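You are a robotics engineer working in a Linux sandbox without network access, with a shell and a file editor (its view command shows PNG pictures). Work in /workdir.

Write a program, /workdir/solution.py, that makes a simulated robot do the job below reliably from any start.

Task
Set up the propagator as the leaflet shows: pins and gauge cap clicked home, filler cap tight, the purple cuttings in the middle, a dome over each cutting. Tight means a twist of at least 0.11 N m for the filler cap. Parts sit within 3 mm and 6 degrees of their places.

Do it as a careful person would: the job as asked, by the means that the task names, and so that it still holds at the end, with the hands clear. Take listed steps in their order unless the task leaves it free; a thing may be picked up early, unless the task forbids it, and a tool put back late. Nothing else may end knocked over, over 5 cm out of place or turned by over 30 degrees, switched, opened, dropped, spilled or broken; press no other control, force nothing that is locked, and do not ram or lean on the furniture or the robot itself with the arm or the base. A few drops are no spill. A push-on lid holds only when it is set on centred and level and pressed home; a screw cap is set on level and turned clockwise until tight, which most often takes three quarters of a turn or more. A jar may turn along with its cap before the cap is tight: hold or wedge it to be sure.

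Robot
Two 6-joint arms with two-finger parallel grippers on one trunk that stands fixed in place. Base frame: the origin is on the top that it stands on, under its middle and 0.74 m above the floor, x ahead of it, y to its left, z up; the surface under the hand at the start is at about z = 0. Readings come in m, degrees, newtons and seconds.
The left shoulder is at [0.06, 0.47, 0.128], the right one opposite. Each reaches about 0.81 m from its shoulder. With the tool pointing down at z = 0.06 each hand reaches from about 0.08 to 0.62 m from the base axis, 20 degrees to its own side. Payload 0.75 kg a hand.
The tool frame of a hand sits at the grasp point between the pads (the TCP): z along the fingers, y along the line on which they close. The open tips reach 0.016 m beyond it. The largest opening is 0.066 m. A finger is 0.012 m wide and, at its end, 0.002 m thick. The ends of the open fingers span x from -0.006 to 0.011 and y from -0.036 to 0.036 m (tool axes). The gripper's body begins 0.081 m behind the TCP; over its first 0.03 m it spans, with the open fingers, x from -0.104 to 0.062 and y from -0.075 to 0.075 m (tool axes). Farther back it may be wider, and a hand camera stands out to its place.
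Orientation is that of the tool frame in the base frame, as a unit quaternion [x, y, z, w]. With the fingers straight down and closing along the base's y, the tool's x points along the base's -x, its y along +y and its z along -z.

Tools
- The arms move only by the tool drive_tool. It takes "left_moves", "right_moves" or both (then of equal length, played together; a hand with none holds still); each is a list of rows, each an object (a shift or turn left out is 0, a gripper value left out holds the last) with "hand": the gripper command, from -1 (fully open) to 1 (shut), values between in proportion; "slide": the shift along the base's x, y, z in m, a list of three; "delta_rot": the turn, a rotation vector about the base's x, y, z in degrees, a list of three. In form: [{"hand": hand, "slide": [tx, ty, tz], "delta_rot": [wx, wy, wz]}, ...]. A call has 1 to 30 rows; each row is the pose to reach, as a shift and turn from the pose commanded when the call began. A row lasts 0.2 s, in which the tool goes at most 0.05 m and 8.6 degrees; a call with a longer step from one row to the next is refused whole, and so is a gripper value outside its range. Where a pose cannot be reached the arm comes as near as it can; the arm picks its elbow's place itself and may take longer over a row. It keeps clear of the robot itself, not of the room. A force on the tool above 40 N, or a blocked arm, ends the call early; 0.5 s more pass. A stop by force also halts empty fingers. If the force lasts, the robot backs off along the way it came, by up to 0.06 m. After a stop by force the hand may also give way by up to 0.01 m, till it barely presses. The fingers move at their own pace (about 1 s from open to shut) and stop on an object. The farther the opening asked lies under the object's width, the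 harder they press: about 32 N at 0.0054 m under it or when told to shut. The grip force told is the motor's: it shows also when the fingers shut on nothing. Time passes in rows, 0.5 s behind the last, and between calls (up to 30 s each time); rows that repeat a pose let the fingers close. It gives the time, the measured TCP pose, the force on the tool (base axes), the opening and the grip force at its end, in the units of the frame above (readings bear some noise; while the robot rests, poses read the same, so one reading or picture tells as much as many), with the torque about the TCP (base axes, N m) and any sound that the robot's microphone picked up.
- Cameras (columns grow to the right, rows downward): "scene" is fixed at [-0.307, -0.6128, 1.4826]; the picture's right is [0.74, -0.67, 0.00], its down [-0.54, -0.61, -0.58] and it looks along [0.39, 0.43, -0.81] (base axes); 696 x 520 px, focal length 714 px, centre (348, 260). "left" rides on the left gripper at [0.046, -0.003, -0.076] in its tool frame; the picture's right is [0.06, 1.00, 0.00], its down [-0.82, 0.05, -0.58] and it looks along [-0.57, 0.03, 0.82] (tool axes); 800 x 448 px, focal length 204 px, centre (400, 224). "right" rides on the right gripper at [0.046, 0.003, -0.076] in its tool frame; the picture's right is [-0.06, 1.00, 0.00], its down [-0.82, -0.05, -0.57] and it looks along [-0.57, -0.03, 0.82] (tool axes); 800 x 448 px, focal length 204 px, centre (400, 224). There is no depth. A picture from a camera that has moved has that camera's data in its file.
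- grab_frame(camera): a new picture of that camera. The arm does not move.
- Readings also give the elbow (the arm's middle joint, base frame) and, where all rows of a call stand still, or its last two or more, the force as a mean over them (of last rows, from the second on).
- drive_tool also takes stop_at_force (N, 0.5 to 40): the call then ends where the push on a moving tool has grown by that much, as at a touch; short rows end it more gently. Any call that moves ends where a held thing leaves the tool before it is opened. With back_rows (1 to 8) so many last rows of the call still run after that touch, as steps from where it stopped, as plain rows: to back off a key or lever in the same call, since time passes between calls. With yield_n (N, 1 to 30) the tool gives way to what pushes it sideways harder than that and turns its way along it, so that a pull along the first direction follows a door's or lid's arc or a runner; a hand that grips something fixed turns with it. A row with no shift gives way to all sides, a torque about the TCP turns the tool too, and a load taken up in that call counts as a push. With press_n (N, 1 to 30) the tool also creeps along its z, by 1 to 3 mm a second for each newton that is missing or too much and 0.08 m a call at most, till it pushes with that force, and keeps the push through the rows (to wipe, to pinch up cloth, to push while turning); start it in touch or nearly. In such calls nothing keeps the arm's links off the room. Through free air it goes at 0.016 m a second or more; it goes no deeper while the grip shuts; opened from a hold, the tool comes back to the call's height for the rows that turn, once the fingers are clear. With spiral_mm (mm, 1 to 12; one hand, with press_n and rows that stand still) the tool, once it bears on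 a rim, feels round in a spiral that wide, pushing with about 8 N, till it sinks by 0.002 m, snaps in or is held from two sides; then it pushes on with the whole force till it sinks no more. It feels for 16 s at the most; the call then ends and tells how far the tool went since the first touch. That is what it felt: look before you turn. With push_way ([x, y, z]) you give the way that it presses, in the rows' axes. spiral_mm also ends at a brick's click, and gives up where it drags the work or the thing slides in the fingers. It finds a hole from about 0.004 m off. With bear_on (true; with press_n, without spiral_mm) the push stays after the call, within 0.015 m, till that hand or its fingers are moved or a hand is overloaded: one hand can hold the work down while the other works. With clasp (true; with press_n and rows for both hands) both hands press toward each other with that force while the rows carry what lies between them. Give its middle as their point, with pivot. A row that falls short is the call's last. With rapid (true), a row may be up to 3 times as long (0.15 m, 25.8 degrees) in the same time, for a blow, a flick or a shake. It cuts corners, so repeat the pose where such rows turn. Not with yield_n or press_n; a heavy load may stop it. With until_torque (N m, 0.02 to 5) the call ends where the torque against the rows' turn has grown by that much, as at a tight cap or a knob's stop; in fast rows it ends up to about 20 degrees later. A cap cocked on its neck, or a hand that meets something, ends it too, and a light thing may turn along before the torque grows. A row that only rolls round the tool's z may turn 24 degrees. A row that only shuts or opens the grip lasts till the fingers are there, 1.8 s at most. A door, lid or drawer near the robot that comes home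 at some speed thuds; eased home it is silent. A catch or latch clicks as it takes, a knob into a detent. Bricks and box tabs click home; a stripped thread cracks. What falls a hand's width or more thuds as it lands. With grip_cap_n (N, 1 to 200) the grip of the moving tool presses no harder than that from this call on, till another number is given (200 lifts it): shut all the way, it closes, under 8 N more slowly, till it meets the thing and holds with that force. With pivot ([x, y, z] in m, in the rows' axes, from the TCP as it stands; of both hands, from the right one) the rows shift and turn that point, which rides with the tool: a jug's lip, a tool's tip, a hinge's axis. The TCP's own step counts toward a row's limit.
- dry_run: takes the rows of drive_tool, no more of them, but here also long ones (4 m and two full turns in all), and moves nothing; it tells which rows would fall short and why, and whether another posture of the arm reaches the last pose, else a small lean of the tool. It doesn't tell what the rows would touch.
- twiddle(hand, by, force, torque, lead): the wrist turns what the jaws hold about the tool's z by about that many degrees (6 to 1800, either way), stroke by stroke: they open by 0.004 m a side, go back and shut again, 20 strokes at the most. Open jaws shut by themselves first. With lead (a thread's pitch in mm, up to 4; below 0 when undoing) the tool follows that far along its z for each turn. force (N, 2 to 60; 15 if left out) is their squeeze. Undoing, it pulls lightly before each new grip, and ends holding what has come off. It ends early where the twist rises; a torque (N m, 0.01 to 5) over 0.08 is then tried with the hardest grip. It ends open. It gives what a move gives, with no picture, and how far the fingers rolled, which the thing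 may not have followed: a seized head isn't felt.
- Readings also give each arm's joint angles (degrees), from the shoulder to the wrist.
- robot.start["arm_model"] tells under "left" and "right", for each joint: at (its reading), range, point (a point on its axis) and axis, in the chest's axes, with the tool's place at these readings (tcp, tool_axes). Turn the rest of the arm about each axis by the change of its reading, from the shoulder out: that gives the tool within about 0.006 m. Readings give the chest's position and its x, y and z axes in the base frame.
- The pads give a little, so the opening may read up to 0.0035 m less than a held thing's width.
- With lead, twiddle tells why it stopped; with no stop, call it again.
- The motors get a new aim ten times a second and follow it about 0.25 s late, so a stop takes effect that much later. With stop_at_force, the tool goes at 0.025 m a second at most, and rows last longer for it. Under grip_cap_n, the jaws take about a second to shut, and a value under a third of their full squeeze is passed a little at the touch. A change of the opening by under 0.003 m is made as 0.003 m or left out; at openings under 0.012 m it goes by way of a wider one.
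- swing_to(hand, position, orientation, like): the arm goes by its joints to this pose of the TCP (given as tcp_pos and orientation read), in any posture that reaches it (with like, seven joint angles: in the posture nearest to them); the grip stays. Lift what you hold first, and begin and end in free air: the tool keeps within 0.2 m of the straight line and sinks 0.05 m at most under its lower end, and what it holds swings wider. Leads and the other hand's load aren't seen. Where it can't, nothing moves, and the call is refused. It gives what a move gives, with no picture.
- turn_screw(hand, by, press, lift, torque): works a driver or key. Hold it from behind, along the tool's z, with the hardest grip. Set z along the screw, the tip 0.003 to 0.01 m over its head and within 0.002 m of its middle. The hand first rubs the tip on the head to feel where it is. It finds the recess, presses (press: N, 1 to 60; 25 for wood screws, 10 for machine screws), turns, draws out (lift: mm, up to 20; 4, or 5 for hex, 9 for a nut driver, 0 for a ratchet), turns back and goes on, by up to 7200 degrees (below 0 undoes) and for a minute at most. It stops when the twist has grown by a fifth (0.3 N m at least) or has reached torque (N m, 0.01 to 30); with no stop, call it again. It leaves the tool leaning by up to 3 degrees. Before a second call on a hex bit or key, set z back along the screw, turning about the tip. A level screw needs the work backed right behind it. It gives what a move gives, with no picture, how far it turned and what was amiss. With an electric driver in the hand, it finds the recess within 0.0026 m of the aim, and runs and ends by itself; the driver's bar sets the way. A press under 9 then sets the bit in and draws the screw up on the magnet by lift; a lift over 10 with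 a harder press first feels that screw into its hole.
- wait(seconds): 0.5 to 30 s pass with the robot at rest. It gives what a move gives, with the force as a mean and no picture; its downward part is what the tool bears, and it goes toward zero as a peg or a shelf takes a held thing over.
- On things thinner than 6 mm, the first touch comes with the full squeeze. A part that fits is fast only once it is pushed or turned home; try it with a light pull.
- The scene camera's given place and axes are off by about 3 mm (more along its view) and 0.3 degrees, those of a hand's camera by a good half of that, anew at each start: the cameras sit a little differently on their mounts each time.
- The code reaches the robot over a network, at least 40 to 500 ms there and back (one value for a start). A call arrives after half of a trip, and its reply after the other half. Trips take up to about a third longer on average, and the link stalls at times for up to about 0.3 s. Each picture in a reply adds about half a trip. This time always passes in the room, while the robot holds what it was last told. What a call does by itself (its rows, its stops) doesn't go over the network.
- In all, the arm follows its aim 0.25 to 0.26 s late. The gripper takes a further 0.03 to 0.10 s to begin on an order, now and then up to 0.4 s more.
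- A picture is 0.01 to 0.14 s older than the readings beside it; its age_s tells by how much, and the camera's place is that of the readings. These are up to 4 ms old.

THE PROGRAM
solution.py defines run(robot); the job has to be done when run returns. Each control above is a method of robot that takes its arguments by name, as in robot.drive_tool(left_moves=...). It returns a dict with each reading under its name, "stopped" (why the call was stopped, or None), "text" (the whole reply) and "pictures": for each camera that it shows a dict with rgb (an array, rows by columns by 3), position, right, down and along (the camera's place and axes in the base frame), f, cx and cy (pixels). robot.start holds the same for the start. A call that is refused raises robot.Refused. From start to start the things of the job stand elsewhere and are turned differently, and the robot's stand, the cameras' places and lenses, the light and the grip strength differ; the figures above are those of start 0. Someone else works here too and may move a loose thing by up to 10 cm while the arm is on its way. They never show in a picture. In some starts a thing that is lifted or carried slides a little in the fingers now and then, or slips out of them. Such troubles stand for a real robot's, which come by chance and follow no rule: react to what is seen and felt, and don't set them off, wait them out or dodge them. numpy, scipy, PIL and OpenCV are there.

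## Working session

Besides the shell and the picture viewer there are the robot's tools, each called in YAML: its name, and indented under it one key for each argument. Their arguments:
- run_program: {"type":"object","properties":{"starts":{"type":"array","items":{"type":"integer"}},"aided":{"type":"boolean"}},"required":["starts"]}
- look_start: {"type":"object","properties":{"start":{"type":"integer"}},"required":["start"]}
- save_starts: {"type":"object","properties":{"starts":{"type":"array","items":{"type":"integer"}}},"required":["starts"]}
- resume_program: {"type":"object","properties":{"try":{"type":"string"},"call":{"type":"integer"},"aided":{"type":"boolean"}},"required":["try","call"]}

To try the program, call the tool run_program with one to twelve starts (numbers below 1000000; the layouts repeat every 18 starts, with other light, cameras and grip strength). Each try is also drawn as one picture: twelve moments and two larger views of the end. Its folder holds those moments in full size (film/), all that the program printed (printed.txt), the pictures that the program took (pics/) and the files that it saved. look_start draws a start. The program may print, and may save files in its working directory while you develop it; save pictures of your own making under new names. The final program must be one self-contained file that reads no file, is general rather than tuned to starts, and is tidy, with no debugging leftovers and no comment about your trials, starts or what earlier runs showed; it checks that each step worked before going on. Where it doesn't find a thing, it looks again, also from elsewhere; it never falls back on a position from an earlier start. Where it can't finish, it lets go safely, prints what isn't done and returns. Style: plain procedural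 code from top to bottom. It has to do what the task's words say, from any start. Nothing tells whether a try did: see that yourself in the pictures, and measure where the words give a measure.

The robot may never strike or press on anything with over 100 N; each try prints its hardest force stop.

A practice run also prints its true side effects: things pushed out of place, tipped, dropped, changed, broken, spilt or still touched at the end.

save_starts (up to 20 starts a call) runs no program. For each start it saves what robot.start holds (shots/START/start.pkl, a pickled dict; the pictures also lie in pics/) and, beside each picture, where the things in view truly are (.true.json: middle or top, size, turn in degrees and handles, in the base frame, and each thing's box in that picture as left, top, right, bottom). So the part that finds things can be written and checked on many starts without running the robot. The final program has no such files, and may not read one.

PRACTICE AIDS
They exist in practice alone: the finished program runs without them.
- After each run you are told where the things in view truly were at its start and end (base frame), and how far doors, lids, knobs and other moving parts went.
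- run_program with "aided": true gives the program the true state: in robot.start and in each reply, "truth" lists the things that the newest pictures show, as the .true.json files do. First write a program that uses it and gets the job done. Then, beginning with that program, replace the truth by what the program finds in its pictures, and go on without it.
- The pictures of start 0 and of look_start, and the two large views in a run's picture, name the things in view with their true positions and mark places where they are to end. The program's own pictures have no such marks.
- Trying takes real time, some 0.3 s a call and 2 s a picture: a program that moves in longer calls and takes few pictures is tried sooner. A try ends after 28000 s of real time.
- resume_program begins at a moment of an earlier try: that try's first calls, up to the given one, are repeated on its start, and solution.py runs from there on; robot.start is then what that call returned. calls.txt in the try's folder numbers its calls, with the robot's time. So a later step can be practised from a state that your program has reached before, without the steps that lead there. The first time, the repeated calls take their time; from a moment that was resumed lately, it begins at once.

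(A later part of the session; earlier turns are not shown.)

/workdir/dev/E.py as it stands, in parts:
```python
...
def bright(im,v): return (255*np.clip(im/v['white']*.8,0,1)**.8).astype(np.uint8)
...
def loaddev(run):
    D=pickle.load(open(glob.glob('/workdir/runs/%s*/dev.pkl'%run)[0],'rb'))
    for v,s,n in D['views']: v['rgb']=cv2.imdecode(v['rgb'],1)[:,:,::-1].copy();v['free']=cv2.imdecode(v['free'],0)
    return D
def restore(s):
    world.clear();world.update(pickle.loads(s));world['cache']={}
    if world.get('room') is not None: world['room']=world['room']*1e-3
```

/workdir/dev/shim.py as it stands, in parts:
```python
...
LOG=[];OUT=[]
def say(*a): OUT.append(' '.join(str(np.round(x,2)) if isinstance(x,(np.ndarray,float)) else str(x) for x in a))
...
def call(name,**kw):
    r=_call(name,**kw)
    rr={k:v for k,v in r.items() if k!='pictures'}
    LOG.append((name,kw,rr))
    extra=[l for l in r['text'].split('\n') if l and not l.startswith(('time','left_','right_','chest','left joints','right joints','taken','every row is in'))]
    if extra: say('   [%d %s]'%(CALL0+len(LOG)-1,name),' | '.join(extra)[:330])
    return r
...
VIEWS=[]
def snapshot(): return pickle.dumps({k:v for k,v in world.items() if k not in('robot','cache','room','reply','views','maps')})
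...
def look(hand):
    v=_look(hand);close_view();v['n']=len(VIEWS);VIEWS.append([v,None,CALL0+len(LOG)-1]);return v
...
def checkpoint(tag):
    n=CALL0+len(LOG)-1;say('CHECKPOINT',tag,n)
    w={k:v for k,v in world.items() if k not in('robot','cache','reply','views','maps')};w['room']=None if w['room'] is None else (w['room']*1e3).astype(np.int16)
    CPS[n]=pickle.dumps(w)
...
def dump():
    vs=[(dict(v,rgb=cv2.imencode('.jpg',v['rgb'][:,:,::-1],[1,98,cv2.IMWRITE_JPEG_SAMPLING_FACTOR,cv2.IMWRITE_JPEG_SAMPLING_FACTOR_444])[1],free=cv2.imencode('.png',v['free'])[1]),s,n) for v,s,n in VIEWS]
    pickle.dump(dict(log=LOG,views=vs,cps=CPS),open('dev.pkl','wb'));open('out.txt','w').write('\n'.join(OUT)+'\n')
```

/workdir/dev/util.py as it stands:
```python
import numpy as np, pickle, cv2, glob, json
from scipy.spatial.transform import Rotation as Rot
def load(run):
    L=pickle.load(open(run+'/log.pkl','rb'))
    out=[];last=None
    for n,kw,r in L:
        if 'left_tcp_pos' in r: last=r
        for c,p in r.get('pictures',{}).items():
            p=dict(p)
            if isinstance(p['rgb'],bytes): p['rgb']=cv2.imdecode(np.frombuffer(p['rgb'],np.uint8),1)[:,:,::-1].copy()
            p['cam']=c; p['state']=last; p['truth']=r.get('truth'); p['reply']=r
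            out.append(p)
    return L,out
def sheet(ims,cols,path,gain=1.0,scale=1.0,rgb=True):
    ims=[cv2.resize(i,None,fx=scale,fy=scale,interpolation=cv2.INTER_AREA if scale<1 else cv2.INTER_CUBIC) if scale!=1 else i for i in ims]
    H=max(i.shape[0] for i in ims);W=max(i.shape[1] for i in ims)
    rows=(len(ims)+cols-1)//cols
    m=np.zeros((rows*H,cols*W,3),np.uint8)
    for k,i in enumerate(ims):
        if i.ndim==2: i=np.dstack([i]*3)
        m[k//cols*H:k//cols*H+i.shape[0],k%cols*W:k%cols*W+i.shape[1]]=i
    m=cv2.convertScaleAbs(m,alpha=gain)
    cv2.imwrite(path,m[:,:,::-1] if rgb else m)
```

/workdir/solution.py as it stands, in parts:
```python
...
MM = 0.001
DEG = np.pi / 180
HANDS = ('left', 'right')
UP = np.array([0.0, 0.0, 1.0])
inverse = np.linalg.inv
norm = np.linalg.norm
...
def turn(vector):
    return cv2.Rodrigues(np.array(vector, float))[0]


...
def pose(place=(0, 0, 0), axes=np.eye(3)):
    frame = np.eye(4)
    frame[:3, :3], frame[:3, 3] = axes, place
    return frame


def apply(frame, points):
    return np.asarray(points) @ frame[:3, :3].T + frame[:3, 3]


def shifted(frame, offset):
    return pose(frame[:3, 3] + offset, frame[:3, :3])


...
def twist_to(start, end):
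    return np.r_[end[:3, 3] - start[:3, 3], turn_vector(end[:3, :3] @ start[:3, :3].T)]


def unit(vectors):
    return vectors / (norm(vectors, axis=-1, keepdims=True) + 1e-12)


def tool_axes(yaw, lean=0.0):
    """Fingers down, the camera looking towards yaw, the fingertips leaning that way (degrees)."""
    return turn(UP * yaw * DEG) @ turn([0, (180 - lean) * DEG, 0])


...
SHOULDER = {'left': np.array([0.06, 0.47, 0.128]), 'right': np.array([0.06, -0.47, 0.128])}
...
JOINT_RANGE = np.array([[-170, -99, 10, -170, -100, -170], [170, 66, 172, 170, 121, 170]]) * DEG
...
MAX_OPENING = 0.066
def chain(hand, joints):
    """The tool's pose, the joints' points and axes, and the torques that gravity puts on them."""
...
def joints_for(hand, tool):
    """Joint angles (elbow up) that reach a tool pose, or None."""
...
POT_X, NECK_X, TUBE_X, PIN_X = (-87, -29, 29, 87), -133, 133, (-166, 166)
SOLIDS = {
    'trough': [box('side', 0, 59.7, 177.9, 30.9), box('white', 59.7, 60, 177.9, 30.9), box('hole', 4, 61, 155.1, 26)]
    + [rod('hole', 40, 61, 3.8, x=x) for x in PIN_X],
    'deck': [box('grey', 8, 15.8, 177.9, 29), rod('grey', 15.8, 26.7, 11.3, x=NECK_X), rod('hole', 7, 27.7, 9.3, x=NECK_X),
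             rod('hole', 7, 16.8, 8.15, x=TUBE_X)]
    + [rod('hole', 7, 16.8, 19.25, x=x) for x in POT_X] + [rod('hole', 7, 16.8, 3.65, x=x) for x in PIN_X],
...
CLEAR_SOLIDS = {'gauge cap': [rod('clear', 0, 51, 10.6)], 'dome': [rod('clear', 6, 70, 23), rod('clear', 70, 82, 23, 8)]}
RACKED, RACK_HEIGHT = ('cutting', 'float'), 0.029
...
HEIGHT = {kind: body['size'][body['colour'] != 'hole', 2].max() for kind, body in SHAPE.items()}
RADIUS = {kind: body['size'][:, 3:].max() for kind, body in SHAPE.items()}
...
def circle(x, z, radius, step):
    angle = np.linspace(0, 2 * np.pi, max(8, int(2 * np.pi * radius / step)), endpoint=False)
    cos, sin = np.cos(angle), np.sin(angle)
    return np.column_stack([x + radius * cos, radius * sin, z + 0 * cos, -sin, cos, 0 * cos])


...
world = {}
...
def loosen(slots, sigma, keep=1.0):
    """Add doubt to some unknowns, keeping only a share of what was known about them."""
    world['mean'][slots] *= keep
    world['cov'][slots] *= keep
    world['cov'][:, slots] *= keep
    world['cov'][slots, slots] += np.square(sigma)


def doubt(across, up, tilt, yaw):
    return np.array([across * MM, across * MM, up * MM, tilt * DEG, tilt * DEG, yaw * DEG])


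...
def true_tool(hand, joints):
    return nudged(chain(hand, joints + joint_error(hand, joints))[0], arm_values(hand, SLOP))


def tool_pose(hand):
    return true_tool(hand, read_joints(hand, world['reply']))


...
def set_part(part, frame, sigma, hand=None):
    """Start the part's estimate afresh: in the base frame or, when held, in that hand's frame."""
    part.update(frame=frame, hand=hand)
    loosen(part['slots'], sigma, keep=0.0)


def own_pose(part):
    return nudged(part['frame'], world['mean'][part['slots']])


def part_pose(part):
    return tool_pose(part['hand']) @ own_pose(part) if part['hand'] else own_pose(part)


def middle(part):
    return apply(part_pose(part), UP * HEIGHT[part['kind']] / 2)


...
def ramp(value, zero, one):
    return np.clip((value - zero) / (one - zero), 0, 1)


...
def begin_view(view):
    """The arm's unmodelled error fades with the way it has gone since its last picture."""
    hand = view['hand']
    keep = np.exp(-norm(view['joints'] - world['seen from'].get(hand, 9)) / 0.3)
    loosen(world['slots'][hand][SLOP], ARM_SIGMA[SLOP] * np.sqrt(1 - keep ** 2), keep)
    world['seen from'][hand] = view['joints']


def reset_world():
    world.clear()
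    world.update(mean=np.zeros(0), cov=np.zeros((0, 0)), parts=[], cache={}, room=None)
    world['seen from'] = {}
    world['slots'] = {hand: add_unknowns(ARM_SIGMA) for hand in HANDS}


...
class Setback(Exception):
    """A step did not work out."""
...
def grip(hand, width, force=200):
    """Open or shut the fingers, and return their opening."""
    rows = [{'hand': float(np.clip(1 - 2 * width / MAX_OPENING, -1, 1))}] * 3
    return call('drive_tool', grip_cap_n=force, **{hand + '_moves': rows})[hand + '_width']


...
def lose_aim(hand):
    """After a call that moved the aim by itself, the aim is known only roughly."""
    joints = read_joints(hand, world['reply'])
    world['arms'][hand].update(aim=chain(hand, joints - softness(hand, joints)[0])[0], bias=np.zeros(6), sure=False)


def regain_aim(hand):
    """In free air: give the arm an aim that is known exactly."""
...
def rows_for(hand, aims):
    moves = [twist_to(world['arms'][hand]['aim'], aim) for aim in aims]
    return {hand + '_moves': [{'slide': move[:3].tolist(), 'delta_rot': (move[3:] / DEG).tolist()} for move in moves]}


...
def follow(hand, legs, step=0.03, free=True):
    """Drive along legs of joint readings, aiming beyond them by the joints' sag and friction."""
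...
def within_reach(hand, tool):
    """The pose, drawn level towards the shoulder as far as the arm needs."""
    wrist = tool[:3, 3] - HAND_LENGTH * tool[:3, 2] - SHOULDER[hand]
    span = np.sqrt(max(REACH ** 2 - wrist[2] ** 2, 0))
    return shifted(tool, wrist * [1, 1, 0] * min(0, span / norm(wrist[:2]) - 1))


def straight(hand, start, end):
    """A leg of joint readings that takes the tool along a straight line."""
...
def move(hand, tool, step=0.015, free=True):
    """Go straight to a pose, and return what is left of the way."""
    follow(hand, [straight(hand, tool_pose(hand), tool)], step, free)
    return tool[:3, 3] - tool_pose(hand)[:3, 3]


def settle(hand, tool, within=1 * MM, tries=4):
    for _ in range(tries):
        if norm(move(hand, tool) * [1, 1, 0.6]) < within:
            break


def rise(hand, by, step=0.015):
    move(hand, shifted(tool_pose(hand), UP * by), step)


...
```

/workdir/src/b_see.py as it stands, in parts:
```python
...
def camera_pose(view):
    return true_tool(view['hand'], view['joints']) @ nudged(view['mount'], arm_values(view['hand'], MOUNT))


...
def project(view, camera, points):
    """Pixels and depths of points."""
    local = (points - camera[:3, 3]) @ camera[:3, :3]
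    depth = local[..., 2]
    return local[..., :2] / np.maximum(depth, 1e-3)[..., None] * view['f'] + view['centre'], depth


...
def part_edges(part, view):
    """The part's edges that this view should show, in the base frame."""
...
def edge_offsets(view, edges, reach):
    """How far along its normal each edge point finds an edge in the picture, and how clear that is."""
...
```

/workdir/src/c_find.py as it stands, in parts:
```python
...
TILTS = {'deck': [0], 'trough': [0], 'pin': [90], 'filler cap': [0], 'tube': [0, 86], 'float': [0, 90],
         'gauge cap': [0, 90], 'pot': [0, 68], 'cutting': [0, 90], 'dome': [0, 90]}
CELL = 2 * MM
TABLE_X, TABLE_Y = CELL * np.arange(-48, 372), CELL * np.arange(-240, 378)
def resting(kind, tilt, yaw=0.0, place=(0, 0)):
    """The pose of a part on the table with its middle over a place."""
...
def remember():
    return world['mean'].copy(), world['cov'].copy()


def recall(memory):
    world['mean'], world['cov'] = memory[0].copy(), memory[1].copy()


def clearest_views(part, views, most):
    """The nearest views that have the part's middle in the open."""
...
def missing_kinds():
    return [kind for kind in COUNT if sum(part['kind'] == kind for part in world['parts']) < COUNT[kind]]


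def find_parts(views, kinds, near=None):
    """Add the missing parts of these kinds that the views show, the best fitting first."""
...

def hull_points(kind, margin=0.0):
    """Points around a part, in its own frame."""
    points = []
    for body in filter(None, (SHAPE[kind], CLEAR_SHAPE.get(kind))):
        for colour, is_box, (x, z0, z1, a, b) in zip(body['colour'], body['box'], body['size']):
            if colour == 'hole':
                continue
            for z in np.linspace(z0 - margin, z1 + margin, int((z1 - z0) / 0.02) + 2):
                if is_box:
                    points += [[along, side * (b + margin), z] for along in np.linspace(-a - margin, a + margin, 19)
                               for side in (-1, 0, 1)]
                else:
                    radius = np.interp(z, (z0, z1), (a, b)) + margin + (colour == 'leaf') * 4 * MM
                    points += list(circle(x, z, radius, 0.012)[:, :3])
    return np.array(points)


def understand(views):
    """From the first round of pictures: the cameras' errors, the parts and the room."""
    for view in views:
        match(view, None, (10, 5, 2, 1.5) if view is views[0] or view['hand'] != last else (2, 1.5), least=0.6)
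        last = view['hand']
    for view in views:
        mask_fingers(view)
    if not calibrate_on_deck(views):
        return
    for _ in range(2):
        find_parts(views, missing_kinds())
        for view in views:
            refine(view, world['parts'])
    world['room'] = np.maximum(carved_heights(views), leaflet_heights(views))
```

```bash
cd /workdir; cat > src/e_plan.py <<'E'


# ---------------------------------------------------------------- planning grasps and ways

PINCH = np.array([3.5, 0, 10]) * MM
TIP = 15.6 * MM
SPARE_OPENING = 14 * MM
# For each kind: the height of the grip on it and its width there (mm), and the squeeze (N).
HOLD = {'deck': (12.5, 19.5, 200), 'pin': (29.5, 16.4, 200), 'filler cap': (10, 31.1, 200), 'tube': (60, 22.5, 20),
        'float': (79, 8.4, 20), 'gauge cap': (42, 21.4, 20), 'pot': (37, 38.6, 15), 'cutting': (44.5, 29.5, 6),
        'dome': (89, 13.5, 15)}
# How far above its final place each kind first meets what takes it (mm).
ENTRY = {'deck': 8, 'pin': 22, 'filler cap': 11, 'tube': 52, 'float': 84, 'gauge cap': 12, 'pot': 26, 'cutting': 38,
         'dome': 73}
LEANS = (0, 15, -15, 30, -30, 42, -42, 50, -50, 90, -90)
MARGINS = np.array([0, 2, 4, 7, 10, 15, 20]) * MM
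# The gripper behind the fingers, as boxes in the tool's axes: x from and to, half width, z from and to (mm).
GRIPPER_BOXES = [(-22, 24, 76, -105, -78), (-35, 35, 32, -235, -88), (20, 63, 12, -93, -71), (-105, -30, 27, -142, -97)]
PARKING = {'left': pose([0.3, 0.58, 0.26], tool_axes(0)), 'right': pose([0.3, -0.47, 0.26], tool_axes(0))}


def gripper_points(opening):
    points = []
    for z in np.r_[15.6:-24:-4, -24:-82:-8]:
        low, high, inner, outer = (np.interp(-z, (-15.6, 39, 54, 82), values) for values in (
            (-1, -22, -27, -15), (8, 21, 28.5, 22), (0, 6, 7.6, 8), (2, 19.7, 23.5, 24)))
        points += [[x, side * (y + opening / MM / 2), z] for x in np.linspace(low, high, 4) for y in (inner, outer)
                   for side in (-1, 1)]
    for x0, x1, half, z0, z1 in GRIPPER_BOXES:
        counts = np.array([x1 - x0, 2 * half, z1 - z0]) // 14 + 2
        grid = np.indices(counts).reshape(3, -1).T / (counts - 1)
        points += list([x0, -half, z0] + grid[(grid % 1 == 0).any(1)] * [x1 - x0, 2 * half, z1 - z0])
    return np.array(points) * MM


def cells(points):
    return (np.clip(np.round((points[..., 0] - TABLE_X[0]) / CELL).astype(int), 0, len(TABLE_X) - 1),
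            np.clip(np.round((points[..., 1] - TABLE_Y[0]) / CELL).astype(int), 0, len(TABLE_Y) - 1))


def height_maps(without=None):
    """The heights of everything on the table, widened by each of the margins."""
    heights = world['room'].astype(np.float32)
    for part in world['parts']:
        if part is without or part['hand']:
            continue
        own, frame = np.zeros_like(heights), part_pose(part)
        for solid in SOLIDS[part['kind']] + CLEAR_SOLIDS.get(part['kind'], []):
            points = apply(frame, solid_points(solid))
            outline = cv2.convexHull(np.column_stack(cells(points)[::-1]).astype(np.int32))
            if solid[0] != 'hole':
                own = np.maximum(own, cv2.fillConvexPoly(np.zeros_like(own), outline, float(points[:, 2].max())))
            elif part['kind'] == 'trough':
                cv2.fillConvexPoly(own, outline, float(points[:, 2].min()))
        heights = np.maximum(heights, own)
    discs = [np.hypot(*np.ogrid[-n:n + 1, -n:n + 1]) <= n + 0.3 for n in np.round(MARGINS / CELL).astype(int)]
    return np.array([cv2.dilate(heights, disc.astype(np.uint8)) for disc in discs])


def clearance(maps, points, slack=1.0):
    """The widest margin that these points keep; below zero, how deep they would be in something."""
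    rows, columns = cells(points)
    depth = (maps[:, rows, columns] + MARGINS[:, None] * slack - points[:, 2]).max(1)
    return MARGINS[depth <= 0].max() if depth[0] <= 0 else -depth[0]


def comfortable(joints):
    return (joints is not None and (abs(joints - JOINT_RANGE.mean(0)) < np.ptp(JOINT_RANGE, axis=0) / 2 - 5 * DEG).all()
            and joints[2] > 33 * DEG and abs(joints[3]) < 100 * DEG and joints[4] > 15 * DEG)


def route(hand, goal):
    """Legs of joint readings to a pose: straight up, across at the lowest clear height, and straight down."""
    start, maps = tool_pose(hand), height_maps()
    held = [part for part in world['parts'] if part['hand'] == hand]
    points = np.vstack([gripper_points(world['reply'][hand + '_width'])]
                       + [apply(own_pose(part), hull_points(part['kind'])) for part in held])
    near = norm(twist_to(start, goal) * [1, 1, 0, 0.1, 0.1, 0.1]) < 0.02
    best = -np.inf, None
    for height in np.arange(0.02 if held or near else 0.135, 0.32, 0.015):
        up, down = (straight(hand, tool, shifted(tool, UP * max(height - tool[2, 3], 0))) for tool in (start, goal))
        across = np.linspace(up[-1], down[-1], int(abs(up[-1] - down[-1]).max() / 0.04) + 2)
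        room = min(clearance(maps, apply(true_tool(hand, joints), points)) for joints in across)
        if room > best[0]:
            best = room, [leg for leg in (up, across, down[::-1]) if abs(leg[0] - leg[-1]).max() > 1e-4]
        if room >= (4 * MM if near else 15 * MM):
            break
    return best[1]


def can_go(hand, goal):
    """Whether the arm would get to a pose without meeting the robot's own body."""
    joints = np.vstack([leg[np.linspace(0, len(leg) - 1, 9).astype(int)] for leg in route(hand, goal)] or [[]])
    if not joints.size:
        return True
    try:
        return 'short' not in call('dry_run', **rows_for(hand, [chain(hand, row)[0] for row in joints]))['text']
    except world['robot'].Refused:
        return False


def travel(hand, goal):
    legs = route(hand, goal)
    if legs:
        follow(hand, legs)
    if not world['arms'][hand]['sure']:
        regain_aim(hand)
        move(hand, goal)


def make_way_for(hand):
    other = HANDS[hand == 'left']
    if norm(tool_pose(other)[:3, 3] - PARKING[other][:3, 3]) > 0.05:
        travel(other, PARKING[other])


def squared(part):
    """The part's pose, turned about its axis so that its y is level when it lies and its x is ahead when it stands."""
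    frame = part_pose(part)
    if part['kind'] == 'deck':
        return frame
    axis = frame[:3, 2]
    side = unit(np.cross(axis, [1, 0, 0]) if axis[2] > 0.85 else np.cross(UP, axis))
    return pose(frame[:3, 3], np.column_stack([np.cross(side, axis), side, axis]))


def grasp(kind, yaw, lean):
    """The tool's pose in the frame of the part that it holds."""
    return pose(UP * HOLD[kind][0] * MM, tool_axes(yaw, lean)) @ pose(-PINCH)


def ways_to_hold(kind, frame, maps, lift, hands=HANDS):
    """For each (hand, lean): the grasps on a part at this pose with their costs, the cheapest first."""
    points = gripper_points(HOLD[kind][1] * MM + SPARE_OPENING)
    slack = ramp(points[:, 2], 0.0, -0.05)
    yaws = (90, -90) if kind == 'deck' else range(-180, 180, 15) if frame[2, 2] > 0.85 else (0, 180)
    ways = {}
    for lean in (0,) if kind == 'deck' else LEANS:
        for yaw in yaws:
            tool = frame @ grasp(kind, yaw, lean)
            if tool[2, 2] > -0.6:
                continue
            room = clearance(maps, apply(tool, points), slack)
            cost = np.interp(room / MM, (-30, -0.1, 0, 2, 4, 7, 10, 15), (60, 20, 12, 6, 3, 1.2, 0.5, 0))
            cost += (np.arccos(-tool[2, 2]) / (40 * DEG)) ** 2
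            for hand in hands:
                low, high = (joints_for(hand, shifted(tool, UP * height)) for height in (0, lift))
                if comfortable(low) and comfortable(high):
                    strain = ramp(low[4], 40 * DEG, 15 * DEG) + ramp(high[2], 50 * DEG, 33 * DEG) + 0.1 * abs(low[5])
                    style = hand, yaw if kind == 'deck' else lean
                    ways.setdefault(style, []).append((cost + strain, yaw, lean))
    return {style: sorted(found) for style, found in ways.items()}


def cheapest(takes, puts):
    return min([(takes[style][0][0] + puts[style][0][0], style) for style in takes if takes[style] and puts.get(style)],
               default=(np.inf, None))


def resting_places(part, maps):
    """Poses on free spots of the table, where a part can wait for another grasp."""
    kind, frame = part['kind'], part_pose(part)
    tilt = 0 if frame[2, 2] > 0.85 else TILTS[kind][-1]
    free = ndimage.distance_transform_edt(maps[0] < 1 * MM) * CELL
    reach = np.hypot(TABLE_X[:, None] - SHOULDER['left'][0], abs(TABLE_Y) + SHOULDER['left'][1])
    merit = np.minimum(free, 0.07) - 0.25 * np.maximum(reach - 0.56, 0)
    merit[(free < (HEIGHT[kind] / 2 if tilt else RADIUS[kind]) + 10 * MM)] = -1
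    merit[(TABLE_X < 0.09) | (TABLE_X > 0.48)] = merit[:, (TABLE_Y < -0.2) | (TABLE_Y > 0.55)] = -1
    places = []
    for _ in range(6):
        i, j = np.unravel_index(merit.argmax(), merit.shape)
        if merit[i, j] > -1:
            places += [resting(kind, tilt, yaw * DEG, (TABLE_X[i], TABLE_Y[j])) for yaw in range(0, 360 if tilt else 1, 30)]
        merit[np.hypot(TABLE_X[:, None] - TABLE_X[i], TABLE_Y - TABLE_Y[j]) < 0.05] = -1
    return [shifted(place, -UP * place[2, 3] * (not tilt)) for place in places]


def plan_transfer(part, goal):
    """How to move a part: (hand, grasp, the tool's pose for setting it down, a resting place or None for the goal)."""
    kind, frame, maps = part['kind'], squared(part), height_maps(part)
    takes = ways_to_hold(kind, frame, maps, 0.07 if kind == 'cutting' else 0.04)
    puts = ways_to_hold(kind, goal, maps, (ENTRY[kind] + 5) * MM)
    targets = [(0.0, None, puts)]
    stable = kind != 'deck' and (kind != 'float' or frame[2, 2] < 0.85)
    for _ in range(60):
        if stable and len(targets) == 1 and cheapest(takes, puts)[0] > 4:
            for place in resting_places(part, maps):
                ways = ways_to_hold(kind, place, maps, 0.04)
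                targets.append((3 + cheapest(ways, puts)[0], place, ways))
        extra, place, ways = min(targets, key=lambda target: target[0] + cheapest(takes, target[2])[0])
        cost, style = cheapest(takes, ways)
        if not extra + cost < 50:
            break
        hand = style[0]
        make_way_for(hand)
        take = grasp(kind, *takes[style][0][1:])
        put = (goal if place is None else place) @ grasp(kind, *ways[style][0][1:])
        if not can_go(hand, frame @ take):
            takes[style].pop(0)
        elif not can_go(hand, put):
            ways[style].pop(0)
        else:
            return hand, take, put, place
    raise Setback(f'there is no clear grasp on the {kind}')
E
python - <<'E'
p='/workdir/src/c_find.py';s=open(p).read()
a=s.index("def hull_points");b=s.index("def understand")
s=s[:a]+'''def solid_points(solid, margin=0.0):
    """Points around one solid of a part, in the part's frame."""
    colour, (is_box, x, z0, z1, a, b) = solid[0], np.array(solid[1]) * MM
    points = []
    for z in np.linspace(z0 - margin, z1 + margin, int((z1 - z0) / 0.02) + 2):
        if is_box:
            points += [[along, side * (b + margin), z] for along in np.linspace(-a - margin, a + margin, 19)
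                       for side in (-1, 0, 1)]
        else:
            radius = np.interp(z, (z0, z1), (a, b)) + margin + (colour == 'leaf') * 4 * MM
            points += list(circle(x, z, radius, 0.01)[:, :3])
    return np.array(points)


def hull_points(kind, margin=0.0):
    return np.vstack([solid_points(solid, margin) for solid in SOLIDS[kind] + CLEAR_SOLIDS.get(kind, [])
                      if solid[0] != 'hole'])


'''+s[b:]
open(p,'w').write(s)
E
cat > src/f_job.py <<'E'


# ---------------------------------------------------------------- looking round

# The tool's x, y, z, yaw and lean for a round of pictures of the whole table.
SURVEY = {
    'right': [(0.25, 0, 0.22, 90, 15), (0.3, -0.05, 0.2, 45, 20), (0.27, -0.05, 0.24, 0, 0), (0.15, -0.14, 0.22, 0, -10),
              (0.12, -0.22, 0.18, 75, 0), (0.18, -0.2, 0.2, 120, 0), (0.33, -0.25, 0.2, 90, 0), (0.48, -0.2, 0.19, 150, 0),
              (0.42, -0.08, 0.2, 70, 15), (0.38, -0.14, 0.2, 0, 0), (0.46, -0.2, 0.2, 0, 15), (0.42, -0.3, 0.2, -20, 10)],
    'left': [(0.27, 0.2, 0.2, 0, 0), (0.16, 0.2, 0.22, 0, -10), (0.2, 0.17, 0.2, -90, 0), (0.32, 0.1, 0.18, -60, 15),
             (0.38, 0.2, 0.22, 0, 0), (0.46, 0.22, 0.2, 0, 15), (0.36, 0.3, 0.2, -100, 0), (0.1, 0.2, 0.18, 0, 0),
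             (0.14, 0.24, 0.18, -180, 0), (0.26, 0.33, 0.18, -140, -10), (0.3, 0.45, 0.22, -90, 0),
             (0.28, 0.6, 0.18, -90, 0), (0.45, 0.6, 0.18, -90, 0), (0.43, 0.5, 0.22, 0, 0), (0.28, 0.52, 0.22, 0, 0),
             (0.35, 0.5, 0.2, 80, 0)]}


def pictures_from(hand, tools):
    views = []
    make_way_for(hand)
    grip(hand, MAX_OPENING)
    for tool in tools:
        while clearance(height_maps(), apply(tool, gripper_points(MAX_OPENING))) < 20 * MM and tool[2, 3] < 0.3:
            tool = shifted(tool, UP * 0.02)
        try:
            travel(hand, tool)
        except Setback:
            pass
        views.append(look(hand))
    return views


def survey(turned=0):
    return [view for hand, stations in SURVEY.items() for view in pictures_from(
        hand, [pose((x, y, z), tool_axes(yaw + turned, lean)) for x, y, z, yaw, lean in stations])]


def look_around(spot):
    """Pictures of one spot from several sides."""
    hand = min(HANDS, key=lambda hand: norm(spot - SHOULDER[hand]))
    tools = [within_reach(hand, pose([*(spot - 0.05 * turn(UP * yaw * DEG)[:, 0])[:2], 0.17], tool_axes(yaw)))
             for yaw in range(-180, 180, 20)]
    tools = sorted([(joints_for(hand, tool)[5], k, tool) for k, tool in enumerate(tools)
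                    if joints_for(hand, tool) is not None and abs(joints_for(hand, tool)[5]) < 150 * DEG
                    and norm(tool[:2, 3] - SHOULDER[hand][:2]) > 0.17 and norm(tool[:2, 3]) > 0.15])
    return pictures_from(hand, [tool for _, _, tool in tools[::len(tools) // 4 + 1]]) if tools else []


def sight(view, part, *doubts, least=0.5):
    """Find a part in a view, allowing in turn for each of these doubts about its pose. The best fit is kept."""
    start, best = remember(), (least - 0.04, None)
    for sigma in doubts:
        loosen(part['slots'], sigma)
        share = match(view, part) or 0
        if share > best[0] + 0.04:
            best = share, remember()
        recall(start)
    if best[1]:
        recall(best[1])
    return bool(best[1])


def forget(part):
    world['parts'] = [other for other in world['parts'] if other is not part]


def search(kind, near=None):
    """Look for missing parts of a kind: round the spot where one was last seen, then all over the table."""
    for attempt in range(near is None, 3):
        views = survey(25 * (attempt - 1)) if attempt else look_around(near)
        for part in [part for part in world['parts'] if not part['done'] and part['kind'] != 'trough']:
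            if max([(match(view, part, least=2) or 0) for view in clearest_views(part, views, 3)] or [0]) < 0.3 \
                    and len(clearest_views(part, views, 3)) > 1 and (attempt or norm(middle(part) - near) < 0.15):
                forget(part)
        known = len(world['parts'])
        find_parts(views, missing_kinds(), None if attempt else near)
        for part in world['parts'][known:]:
            for view in clearest_views(part, views, 4):
                begin_view(view)
                match(view, part, (2, 1.5), least=0.5)
            spot = middle(part)
            around = np.hypot(TABLE_X[:, None] - spot[0], TABLE_Y - spot[1]) < RADIUS[part['kind']] + 15 * MM
            world['room'][around] = np.minimum(world['room'][around], RACK_HEIGHT * (part['kind'] in RACKED))
        if kind not in missing_kinds():
            return


# ---------------------------------------------------------------- taking and setting down

HELD_DOUBTS = [np.array([0.5 * MM, 0.2 * MM, 0.5 * MM, 0.7 * DEG, 1.5 * DEG, 0.7 * DEG]),
               np.array([3 * MM, 0.5 * MM, 4 * MM, 2 * DEG, 7 * DEG, 2 * DEG])]
# For each kind: how well it must be lined up, and how far above its final place it is let go (mm).
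AIM = {'deck': (1.0, 0.5), 'pin': (0.6, 6), 'filler cap': (0.7, 7), 'tube': (0.5, 1.5), 'float': (0.7, 14),
       'gauge cap': (0.6, 3), 'pot': (1.5, 1), 'cutting': (1.5, 3), 'dome': (0.9, 1)}


def require(condition, trouble):
    if not condition:
        raise Setback(trouble)


def placed(kind):
    return [part for part in world['parts'] if part['kind'] == kind and part['done']]


def site_pose(site):
    """Where the leaflet wants a part: on the trough for the deck, and on the deck for everything else."""
    kind, along, height = site[:3]
    return part_pose(placed('trough' if kind == 'deck' else 'deck')[0]) @ pose([along * MM, 0, height * MM])


def watch_propagator(view):
    """Measure the trough and the deck again; what is already on the deck goes along with it."""
    seen = [sight(view, part, doubt(0.3, 0.05, 0.02, 0.1), doubt(5, 0.1, 0.05, 2), least=0.45)
            for part in placed('deck') + placed('trough')]
    for part in world['parts']:
        if part['done'] and part['kind'] not in ('deck', 'trough'):
            set_part(part, site_pose(part['site']), doubt(0.5, 0.5, 0.5, 1))
    require(any(seen), 'the propagator is not where it was')


def pick(hand, part, take):
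    kind = part['kind']
    _, width, squeeze = HOLD[kind]
    tilted = part_pose(part)[2, 2] < 0.85
    doubts = [doubt(across, 0.05, 0.05, across * (2 if tilted else 0.3)) for across in (0.5, 4)]

    def tool():
        return squared(part) @ take

    hover = apply(part_pose(part), hull_points(kind))[:, 2].max() - apply(tool(), UP * TIP)[2] + 15 * MM
    grip(hand, width * MM + SPARE_OPENING)
    travel(hand, shifted(tool(), UP * hover))
    require(sight(look(hand), part, *doubts), f'the {kind} is not where it was')
    settle(hand, shifted(tool(), UP * (hover - 8 * MM)), 2 * MM, 2)
    move(hand, tool(), 0.01)
    require(sight(look(hand), part, *doubts, least=0.4), f'the {kind} has moved')
    if norm(tool()[:3, 3] - tool_pose(hand)[:3, 3]) > 1.2 * MM:
        settle(hand, tool(), 1.2 * MM, 3)
    opening = grip(hand, 0, squeeze)
    require(-4.5 < opening / MM - width < 2.5, f'the fingers missed the {kind}')
    held = inverse(tool_pose(hand)) @ part_pose(part)
    held = shifted(held, [0, -apply(held, UP * HOLD[kind][0] * MM)[1], 0])
    set_part(part, held, HELD_DOUBTS[0], hand)
    rise(hand, 0.04 if kind in RACKED and not tilted else 0.02, 0.01)


def holding_at(part, frame, axes):
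    """The tool's pose, turned about like these axes, that brings a held part to this pose."""
    held = own_pose(part)
    if part['kind'] == 'deck':
        return frame @ inverse(held)
    axes = turn(np.cross(axes @ held[:3, 2], frame[:3, 2])) @ axes
    return pose(frame[:3, 3] - axes @ held[:3, 3], axes)


def let_go(hand, part, frame):
    kind = part['kind']
    grip(hand, HOLD[kind][1] * MM + SPARE_OPENING)
    set_part(part, frame, doubt(0.7, 0.5, 1, 0.5))
    rise(hand, apply(frame, hull_points(kind))[:, 2].max() - apply(tool_pose(hand), UP * TIP)[2] + 15 * MM, 0.01)


def set_aside(hand, part, place, put):
    travel(hand, shifted(put, UP * 0.015))
    require(sight(look(hand), part, *HELD_DOUBTS, least=0.4), f'the {part["kind"]} is not in the fingers')
    put = holding_at(part, place, put[:3, :3])
    settle(hand, shifted(put, UP * 5 * MM), 1.5 * MM, 2)
    move(hand, put, 0.005, free=False)
    let_go(hand, part, place)


def line_up(hand, part, site, put, gap):
    """Hold the part this far over its final place, and correct by eye until it is in line."""
    within = AIM[part['kind']][0] * MM
    for attempt in range(6):
        view = look(hand)
        require(sight(view, part, *HELD_DOUBTS, least=0.4), f'the {part["kind"]} is not in the fingers')
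        watch_propagator(view)
        tool = shifted(holding_at(part, site_pose(site), put[:3, :3]), UP * gap)
        off = shifted(site_pose(site), UP * gap)[:3, 3] - part_pose(part)[:3, 3]
        turned = norm(twist_to(tool_pose(hand), tool)[3:])
        if norm(off[:2]) < within * (1 + 0.2 * attempt) and abs(off[2]) < 3 * MM and turned < (0.5 if site[0] == 'deck' else 2) * DEG:
            return
        settle(hand, tool, 0.8 * within)


def lower(hand, part, site, put, gap):
    """Lower the held part to this far over its final place; returns by how much it stays above that."""
    tool = shifted(holding_at(part, site_pose(site), put[:3, :3]), UP * gap)
    return -move(hand, tool, 0.006, free=False)[2]


def press(hand, force, seconds=3.0, **options):
    """Push straight down with this force, and return what the robot tells."""
    reply = call('drive_tool', press_n=force, push_way=[0, 0, -1], **options,
                 **{hand + '_moves': [{'slide': [0, 0, 0]}] * int(seconds / 0.2)})
    lose_aim(hand)
    return reply['text']


def insert(hand, part, site, put):
    kind = part['kind']
    entry, release = ENTRY[kind] * MM, AIM[kind][1] * MM
    travel(hand, shifted(holding_at(part, site_pose(site), put[:3, :3]), UP * (entry + 12 * MM)))
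    for attempt in range(4):
        line_up(hand, part, site, put, entry + 4 * MM)
        if kind == 'dome':
            lower(hand, part, site, put, 17 * MM)
            line_up(hand, part, site, put, 16 * MM)
        depth = max(release, entry - 12 * MM) if kind in ('tube', 'float') else release
        lower(hand, part, site, put, depth)
        sight(look(hand), part, *HELD_DOUBTS, least=0.4)
        if (part_pose(part)[2, 3] - site_pose(site)[2, 3]) - depth < 3.5 * MM:
            break
        rise(hand, site_pose(site)[2, 3] + entry + 6 * MM - part_pose(part)[2, 3], 0.01)
    else:
        raise Setback(f'the {kind} does not go in')
    if depth > release:
        lower(hand, part, site, put, release)
    if kind in ('pin', 'gauge cap'):
        press(hand, 10)
    if kind == 'filler cap':
        press(hand, 4, 2)
        call('twiddle', hand=hand, by=900, force=30, torque=0.2, lead=3)
        lose_aim(hand)
    let_go(hand, part, site_pose(site))


def misfit(hand, part, site):
    """How far a part sits from its final place: sideways, upwards and in tilt. None if it is not there."""
    view = look(hand)
    watch_propagator(view)
    if not sight(view, part, doubt(0.3, 0.5, 0.3, 0.2), doubt(0.7, 4, 1.5, 0.5), doubt(4, 4, 5, 2), least=0.45):
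        return None
    off = inverse(site_pose(site)) @ part_pose(part)
    return np.array([norm(off[:2, 3]) / MM, off[2, 3] / MM, np.arccos(min(off[2, 2], 1)) / DEG])


def fingertips_on(part, hands=HANDS):
    """Set the shut fingertips of a hand just over the top of a part, and return that hand."""
    kind = part['kind']
    top = shifted(squared(part), UP * (HEIGHT[kind] - HOLD[kind][0] * MM + TIP - PINCH[2] + 4 * MM))
    ways = ways_to_hold(kind, top, height_maps(part), 0.02, hands)
    for _, hand, yaw, lean in sorted((cost, style[0], yaw, lean) for style in ways for cost, yaw, lean in ways[style][:2]):
        make_way_for(hand)
        tool = top @ grasp(kind, yaw, lean)
        tool = shifted(tool, (top[:3, 3] - apply(tool, [PINCH[0], 0, TIP])) * [1, 1, 0])
        if can_go(hand, tool):
            grip(hand, 0, 200)
            travel(hand, shifted(tool, UP * 0.01))
            settle(hand, tool, 1.5 * MM)
            return hand
    raise Setback(f'no hand gets to the {kind}')


def install(site):
    kind = site[0]
    for _ in range(8):
        parts = [part for part in world['parts'] if part['kind'] == kind and not part['done']
                 and part['purple'] == ('purple' in site)]
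        if not parts:
            search(kind)
            continue
        part = min(parts, key=lambda part: norm(middle(part) - site_pose(site)[:3, 3]))
        hand, take, put, place = plan_transfer(part, site_pose(site))
        try:
            pick(hand, part, take)
            if place is not None:
                set_aside(hand, part, place, put)
                continue
            insert(hand, part, site, put)
            off = misfit(hand, part, site)
            if kind in ('pin', 'gauge cap'):
                hand = fingertips_on(part)
                press(hand, 28, 5)
                rise(hand, 0.03)
                grip(hand, 0.04)
                off = misfit(hand, part, site)
            require(off is not None, f'the {kind} is not in its place')
            part.update(done=True, site=site)
            return True
        except Setback as trouble:
            print(trouble)
            if part['hand'] or 'not where' not in str(trouble):
                raise
            rise(hand, 0.05)
            forget(part)
            search(kind, middle(part))
    return False


# The leaflet's steps: the kind of part, its place along the deck and the height of its foot (mm).
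SITES = ([('deck', 0, 52)] + [('pin', x, -6.2) for x in PIN_X]
         + [('filler cap', NECK_X, 16), ('tube', TUBE_X, -36.2), ('float', TUBE_X, -48), ('gauge cap', TUBE_X, 27.8)]
         + [('pot', x, -10.2) for x in POT_X]
         + [('cutting', x, -8.2, colour) for x, colour in zip(POT_X, ('green', 'purple', 'purple', 'green'))]
         + [('dome', x, 18.6) for x in POT_X])


def prepare(robot):
    reset_world()
    world.update(robot=robot, reply=robot.start, room=np.zeros((len(TABLE_X), len(TABLE_Y))),
                 arms={hand: {'sure': False} for hand in HANDS})
    for hand in HANDS:
        regain_aim(hand)
    understand(survey())
    for part in world['parts']:
        part['done'] = part['kind'] == 'trough'


def assemble():
    for site in SITES:
        if not any(part.get('site') == site for part in world['parts']):
            install(site)
    for hand in HANDS:
        make_way_for(hand)


def run(robot):
    prepare(robot)
    assemble()
E
cat > dev/trace.py <<'E'
def pp(p):
    F=part_pose(p);return '%s@%s'%(p['kind'],np.round(middle(p)*1e3).astype(int))+(' ax%s'%np.round(F[:3,2],2) if F[2,2]<.99 else '')
def wrap(name,before=None,after=None):
    f=globals()[name]
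    def g(*a,**k):
        if before: before(*a,**k)
        r=f(*a,**k)
        if after: after(r,*a,**k)
        return r
    globals()[name]=g
def now(): return CALL0+len(LOG)-1
def toolstr(T): return 'yaw%d tilt%d'%(np.arctan2(-T[0,1],T[1,1])/DEG,np.arccos(-T[2,2])/DEG)
SH=[]
_m2=match
def match(view,part=None,*a,**k):
    s=_m2(view,part,*a,**k);SH.append(-1 if s is None else round(float(s),2));return s
def s0(view,part,*a,**k): SH.clear();s0.p=own_pose(part)
def s1(r,view,part,*a,**k):
    d=twist_to(s0.p,own_pose(part));VIEWS[view['n']][1]=snapshot()
    if not r or max(SH)<.6 or part['hand'] or not part['done'] or norm(d[:3])>.001: say('  v%d'%view['n'],'held' if part['hand'] else 'see',part['kind'],SH,'' if r else 'FAIL',np.round(d[:3]*1e3,1),np.round(d[3:]/DEG,1))
wrap('sight',s0,s1)
wrap('understand',None,lambda r,v:say('PARTS',*['%s q%.2f;'%(pp(p),p['quality']) for p in world['parts']],'MISSING',missing_kinds()))
wrap('search',lambda *a:say('SEARCH',*a),lambda r,*a:say('  after search',[pp(p) for p in world['parts'] if p['kind']==a[0]],missing_kinds()))
wrap('plan_transfer',None,lambda r,p,g:say('PLAN',now(),pp(p),r[0],'take',toolstr(squared(p)@r[1]),'put',toolstr(r[2]),'via %s'%np.round(r[3][:3,3],3) if r[3] is not None else ''))
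wrap('grip',None,lambda r,h,w,*a:say('  shut',r*1e3,world['reply'][h+'_grip_force']) if w==0 else 0)
wrap('lower',None,lambda r,h,p,s,put,gap:say('  lower',gap*1e3,'above',r*1e3,'off',(inverse(site_pose(s))@part_pose(p))[:3,3]*1e3))
wrap('line_up',None,lambda r,h,p,s,put,gap:say('  lined',now(),(inverse(site_pose(s))@part_pose(p))[:3,3]*1e3))
wrap('misfit',None,lambda r,h,p,s:say('  MISFIT',now(),p['kind'],r))
def p0(h,*a,**k): p0.z=tool_pose(h)[:3,3]
wrap('press',p0,lambda r,h,*a,**k:say('  pressed',a,(tool_pose(h)[:3,3]-p0.z)*1e3))
wrap('install',lambda s:(checkpoint(s),say('== INSTALL',s)))
RESUME=None
STOP=None
def run(robot):
    global CALL0
    LOG.append(('start',{},{}));t=time.process_time()
    try:
        if RESUME:
            CALL0=RESUME[1];world.update(pickle.loads(pickle.load(open(glob.glob('/workdir/runs/%s*/dev.pkl'%RESUME[0])[0],'rb'))['cps'][CALL0]))
            world.update(robot=robot,reply=robot.start,cache={},room=world['room']*1e-3);call('wait',seconds=.5)
        else: prepare(robot)
        if STOP: del SITES[STOP:]
        assemble()
    except Exception: say(traceback.format_exc());print(traceback.format_exc()[-200:])
    checkpoint('end');say('cpu',time.process_time()-t);dump()
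import glob
E
cat > mk.sh <<'E'
#!/bin/bash
# mk.sh [python lines]  -> dev solution.py
cd /workdir; cat src/[a-z]_*.py dev/shim.py dev/trace.py > solution.py; for l in "$@"; do echo "$l" >> solution.py; done; python -c "import ast;ast.parse(open('solution.py').read())"
E
chmod +x mk.sh; ./mk.sh 'STOP=3'
```

```text
(no output)
```

run_program:
  starts: [0]

```text
start 0: the program ran to its end; ended at 255 s after 148 calls; force stops 0; side effects: planter deck is still touched; picture: runs/012_start0/film.png
truly, at the start (base frame, m): propagator trough middle [0.347, 0.169, 0.03], turned -81.0 degrees; propagator deck middle [0.232, 0.192, 0.013], turned -93.0 degrees; wick pot middle [0.104, -0.061, 0.02], turned 175.0 degrees; green cutting middle [0.261, 0.43, 0.055], turned 91.0 degrees; plant dome middle [0.473, 0.252, 0.046], turned 100.0 degrees; wick pot middle [0.529, -0.087, 0.02], turned -14.0 degrees; purple cutting middle [0.093, 0.285, 0.05], turned 18.0 degrees; plant dome middle [0.473, 0.324, 0.046], turned 101.0 degrees; wick pot middle [0.389, -0.066, 0.02], turned 69.0 degrees; purple cutting middle [0.327, 0.431, 0.055], turned -109.0 degrees; plant dome middle [0.468, 0.164, 0.046], turned 0.0 degrees; wick pot middle [0.502, -0.012, 0.02], turned 94.0 degrees; green cutting middle [0.491, 0.393, 0.05], turned -45.0 degrees; plant dome middle [0.457, 0.074, 0.046], turned -59.0 degrees; gauge tube middle [0.483, -0.184, 0.036], turned 71.0 degrees; gauge float middle [0.403, -0.132, 0.048], turned 90.0 degrees
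truly, at the end (base frame, m): propagator trough middle [0.347, 0.169, 0.03], turned -81.0 degrees; propagator deck middle [0.344, 0.169, 0.079], turned -81.0 degrees; wick pot middle [0.104, -0.061, 0.02], turned 175.0 degrees; green cutting middle [0.261, 0.43, 0.055], turned 91.0 degrees; plant dome middle [0.473, 0.252, 0.046], turned 100.0 degrees; wick pot middle [0.529, -0.087, 0.02], turned -14.0 degrees; purple cutting middle [0.093, 0.285, 0.05], turned 18.0 degrees; plant dome middle [0.473, 0.324, 0.046], turned 101.0 degrees; wick pot middle [0.389, -0.066, 0.02], turned 69.0 degrees; purple cutting middle [0.327, 0.431, 0.055], turned -109.0 degrees; plant dome middle [0.468, 0.164, 0.046], turned 0.0 degrees; wick pot middle [0.502, -0.012, 0.02], turned 94.0 degrees; green cutting middle [0.491, 0.393, 0.05], turned -45.0 degrees; plant dome middle [0.457, 0.074, 0.046], turned -59.0 degrees; gauge tube middle [0.483, -0.184, 0.036], turned 71.0 degrees; gauge float middle [0.403, -0.132, 0.048], turned 90.0 degrees
the deck does not go in
 insert(hand, part, site, put)
    ~~~~~~^^^^^^^^^^^^^^^^^^^^^^^
  File "solution.py", line 1445, in insert
    raise Setback(f'the {kind} does not go in')
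<run_path>.Setback: the deck does not go in
```

```bash
cd /workdir; cat runs/012_start0/out.txt | cut -c1-900 | head -90
```

```text
cpu understand 44.82
PARTS trough@[348 168  30] q1.00; filler cap@[284 503   8] q0.99; pin@[166 -68   8] ax[-1.   -0.06 -0.02] q0.99; pin@[ 142 -148    9] ax[-0.77 -0.64 -0.  ] q0.99; float@[ 402 -135   47] q0.95; pot@[103 -61  20] q0.94; cutting@[493 390  49] q0.94; pot@[501 -15  20] q0.94; pot@[529 -90  20] q0.93; pot@[388 -68  20] q0.92; cutting@[ 94 285  48] q0.89; gauge cap@[358 538  11] ax[-0.97 -0.25  0.01] q0.86; tube@[ 482 -186   36] q0.85; dome@[456  72  46] q0.80; dome@[474 321  46] q0.80; dome@[474 250  46] q0.80; dome@[469 161  46] q0.79; deck@[232 191  13] q0.66; cutting@[263 428  52] q0.49; cutting@[329 429  52] q0.43; MISSING []
CHECKPOINT ('deck', 0, 52) 90
== INSTALL ('deck', 0, 52)
PLAN 92 deck@[232 191  13] left take yaw-3 tilt0 put yaw8 tilt0 
  v28 see deck [0.56, 0.56]  [0.3 0.5 0. ] [ 0.  -0.   0.1]
  v29 see deck [0.47, 0.47]  [0.1 0.1 0. ] [ 0. -0.  0.]
  shut 18.7 32.1
  v30 held deck [0.62, 0.62]  [-1.4  0.1 -0.1] [ 0.2 -0.2 -0.3]
  v30 see trough [0.34, 0.53]  [-3.8 -0.6 -0. ] [ 0. -0.  0.]
  v31 held deck [0.56, 0.55]  [0.  0.1 0.2] [-0.1 -0.   0.1]
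  v31 see trough [0.54, 0.55]  [-0.4 -0.1 -0. ] [-0. -0.  0.]
  lined 110 [-0.5   0.27 12.46]
  lower 0.5 above 6.31 off [0.79 0.47 6.8 ]
  v32 held deck [0.6, 0.6]  [ 0.8  0.1 -0.7] [-0.4  3.7  0. ]
  v33 held deck [0.57, 0.57]  [-0.  -0.2 -0.1] [0.  0.5 0.1]
  v33 see trough [0.5, 0.03]  [-0.3 -0.1 -0. ] [ 0. -0. -0.]
  v34 held deck [0.59, 0.58]  [0.1 0.1 0.2] [-0. -0.  0.]
  lined 121 [ 0.74  0.13 12.8 ]
  lower 0.5 above 7.93 off [2.78 1.59 8.41]
  v35 held deck [0.6, 0.6]  [ 0.5  0.2 -0.1] [-0.7  0.5 -0.1]
  v36 held deck [0.57, 0.57]  [-0.1 -0.4  0.1] [ 0.   0.1 -0.1]
  v36 see trough [0.53, 0.53]  [-0.2 -0.  -0. ] [ 0. -0.  0.]
  v37 held deck [0.58, 0.58]  [-0.1  0.4  0. ] [-0.1 -0.1  0.1]
  lined 132 [-0.75  0.13 12.09]
  lower 0.5 above 7.11 off [1.43 1.7  7.59]
  v38 held deck [0.52, 0.53]  [ 0.6 -0.  -0.3] [-0.7  2.2  0.1]
  v39 held deck [0.58, 0.58]  [-0.  -0.2 -0.1] [ 0.1 -0.  -0. ]
  v40 held deck [0.58, 0.58]  [0.2 0.1 0.2] [ 0.  -0.   0.1]
  lined 144 [-0.48 -0.44 12.66]
  lower 0.5 above 7.28 off [0.83 1.61 7.77]
  v41 held deck [0.56, 0.56]  [ 0.2 -0.1 -0.2] [-0.4  2.4  0. ]
Traceback (most recent call last):
  File "solution.py", line 1636, in run
    assemble()
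    ~~~~~~~~^^
  File "solution.py", line 1542, in assemble
    install(site)
    ~~~~~~~^^^^^^
  File "solution.py", line 1600, in g
    r=f(*a,**k)
  File "solution.py", line 1499, in install
    insert(hand, part, site, put)
    ~~~~~~^^^^^^^^^^^^^^^^^^^^^^^
  File "solution.py", line 1445, in insert
    raise Setback(f'the {kind} does not go in')
<run_path>.Setback: the deck does not go in

CHECKPOINT end 148
cpu 50.83
```

```bash
cd /workdir/dev; export OPENBLAS_NUM_THREADS=1; cat > show.py <<'E'
from E import *
# show.py RUN cols size  v[:kind[:radius_mm]] ...   (kind '-' = no overlay)
D=loaddev(sys.argv[1]);cols=int(sys.argv[2]);size=int(sys.argv[3]);ims=[]
for a in sys.argv[4:]:
    a=a.split(':');n=int(a[0]);v=D['views'][n][0];s=D['views'][n][1] or next((x[1] for x in D['views'][n::-1] if x[1]),None) or list(D['cps'].values())[0];restore(s)
    kinds=a[1].replace('_',' ').split(',') if len(a)>1 else [];C=camera_pose(v);T=true_tool(v['hand'],v['joints'])
    ps=[p for p in world['parts'] if p['kind'] in kinds and p['hand'] in(None,v['hand'])]
    if len(a)>2:
        c=project(v,C,apply(T,[PINCH+[0,0,float(a[3])*MM if len(a)>3 else 0]]))[0][0];r=float(a[2]);W=H=size;S=size/2/r
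    else: c=np.array([400,224]);S=size/800;W,H=size,int(448*S)
    M=np.array([[S,0,W/2-S*c[0]],[0,S,H/2-S*c[1]]]);im=bright(cv2.warpAffine(v['rgb'],M,(W,H),flags=cv2.INTER_CUBIC),v)
    for p in ps:
        e=part_edges(p,v)
        if not len(e['pixels']): continue
        off,cl=edge_offsets(v,e,1.5)
        for u,o,k in zip(e['pixels'],off,cl): cv2.circle(im,tuple(np.round((u*S+M[:,2])*16).astype(int)),18,(0,255,0) if k>.5 and abs(o)<1 else (255,0,255),-1,cv2.LINE_AA,4)
    cv2.putText(im,a[0],(3,15),0,.5,(255,255,0));ims.append(im)
sheet(ims,cols,'/workdir/v/a.png')
E
python show.py 012 2 800 29:deck 30:deck,trough 31:trough 35:deck,trough
```

```text
(no output)
```

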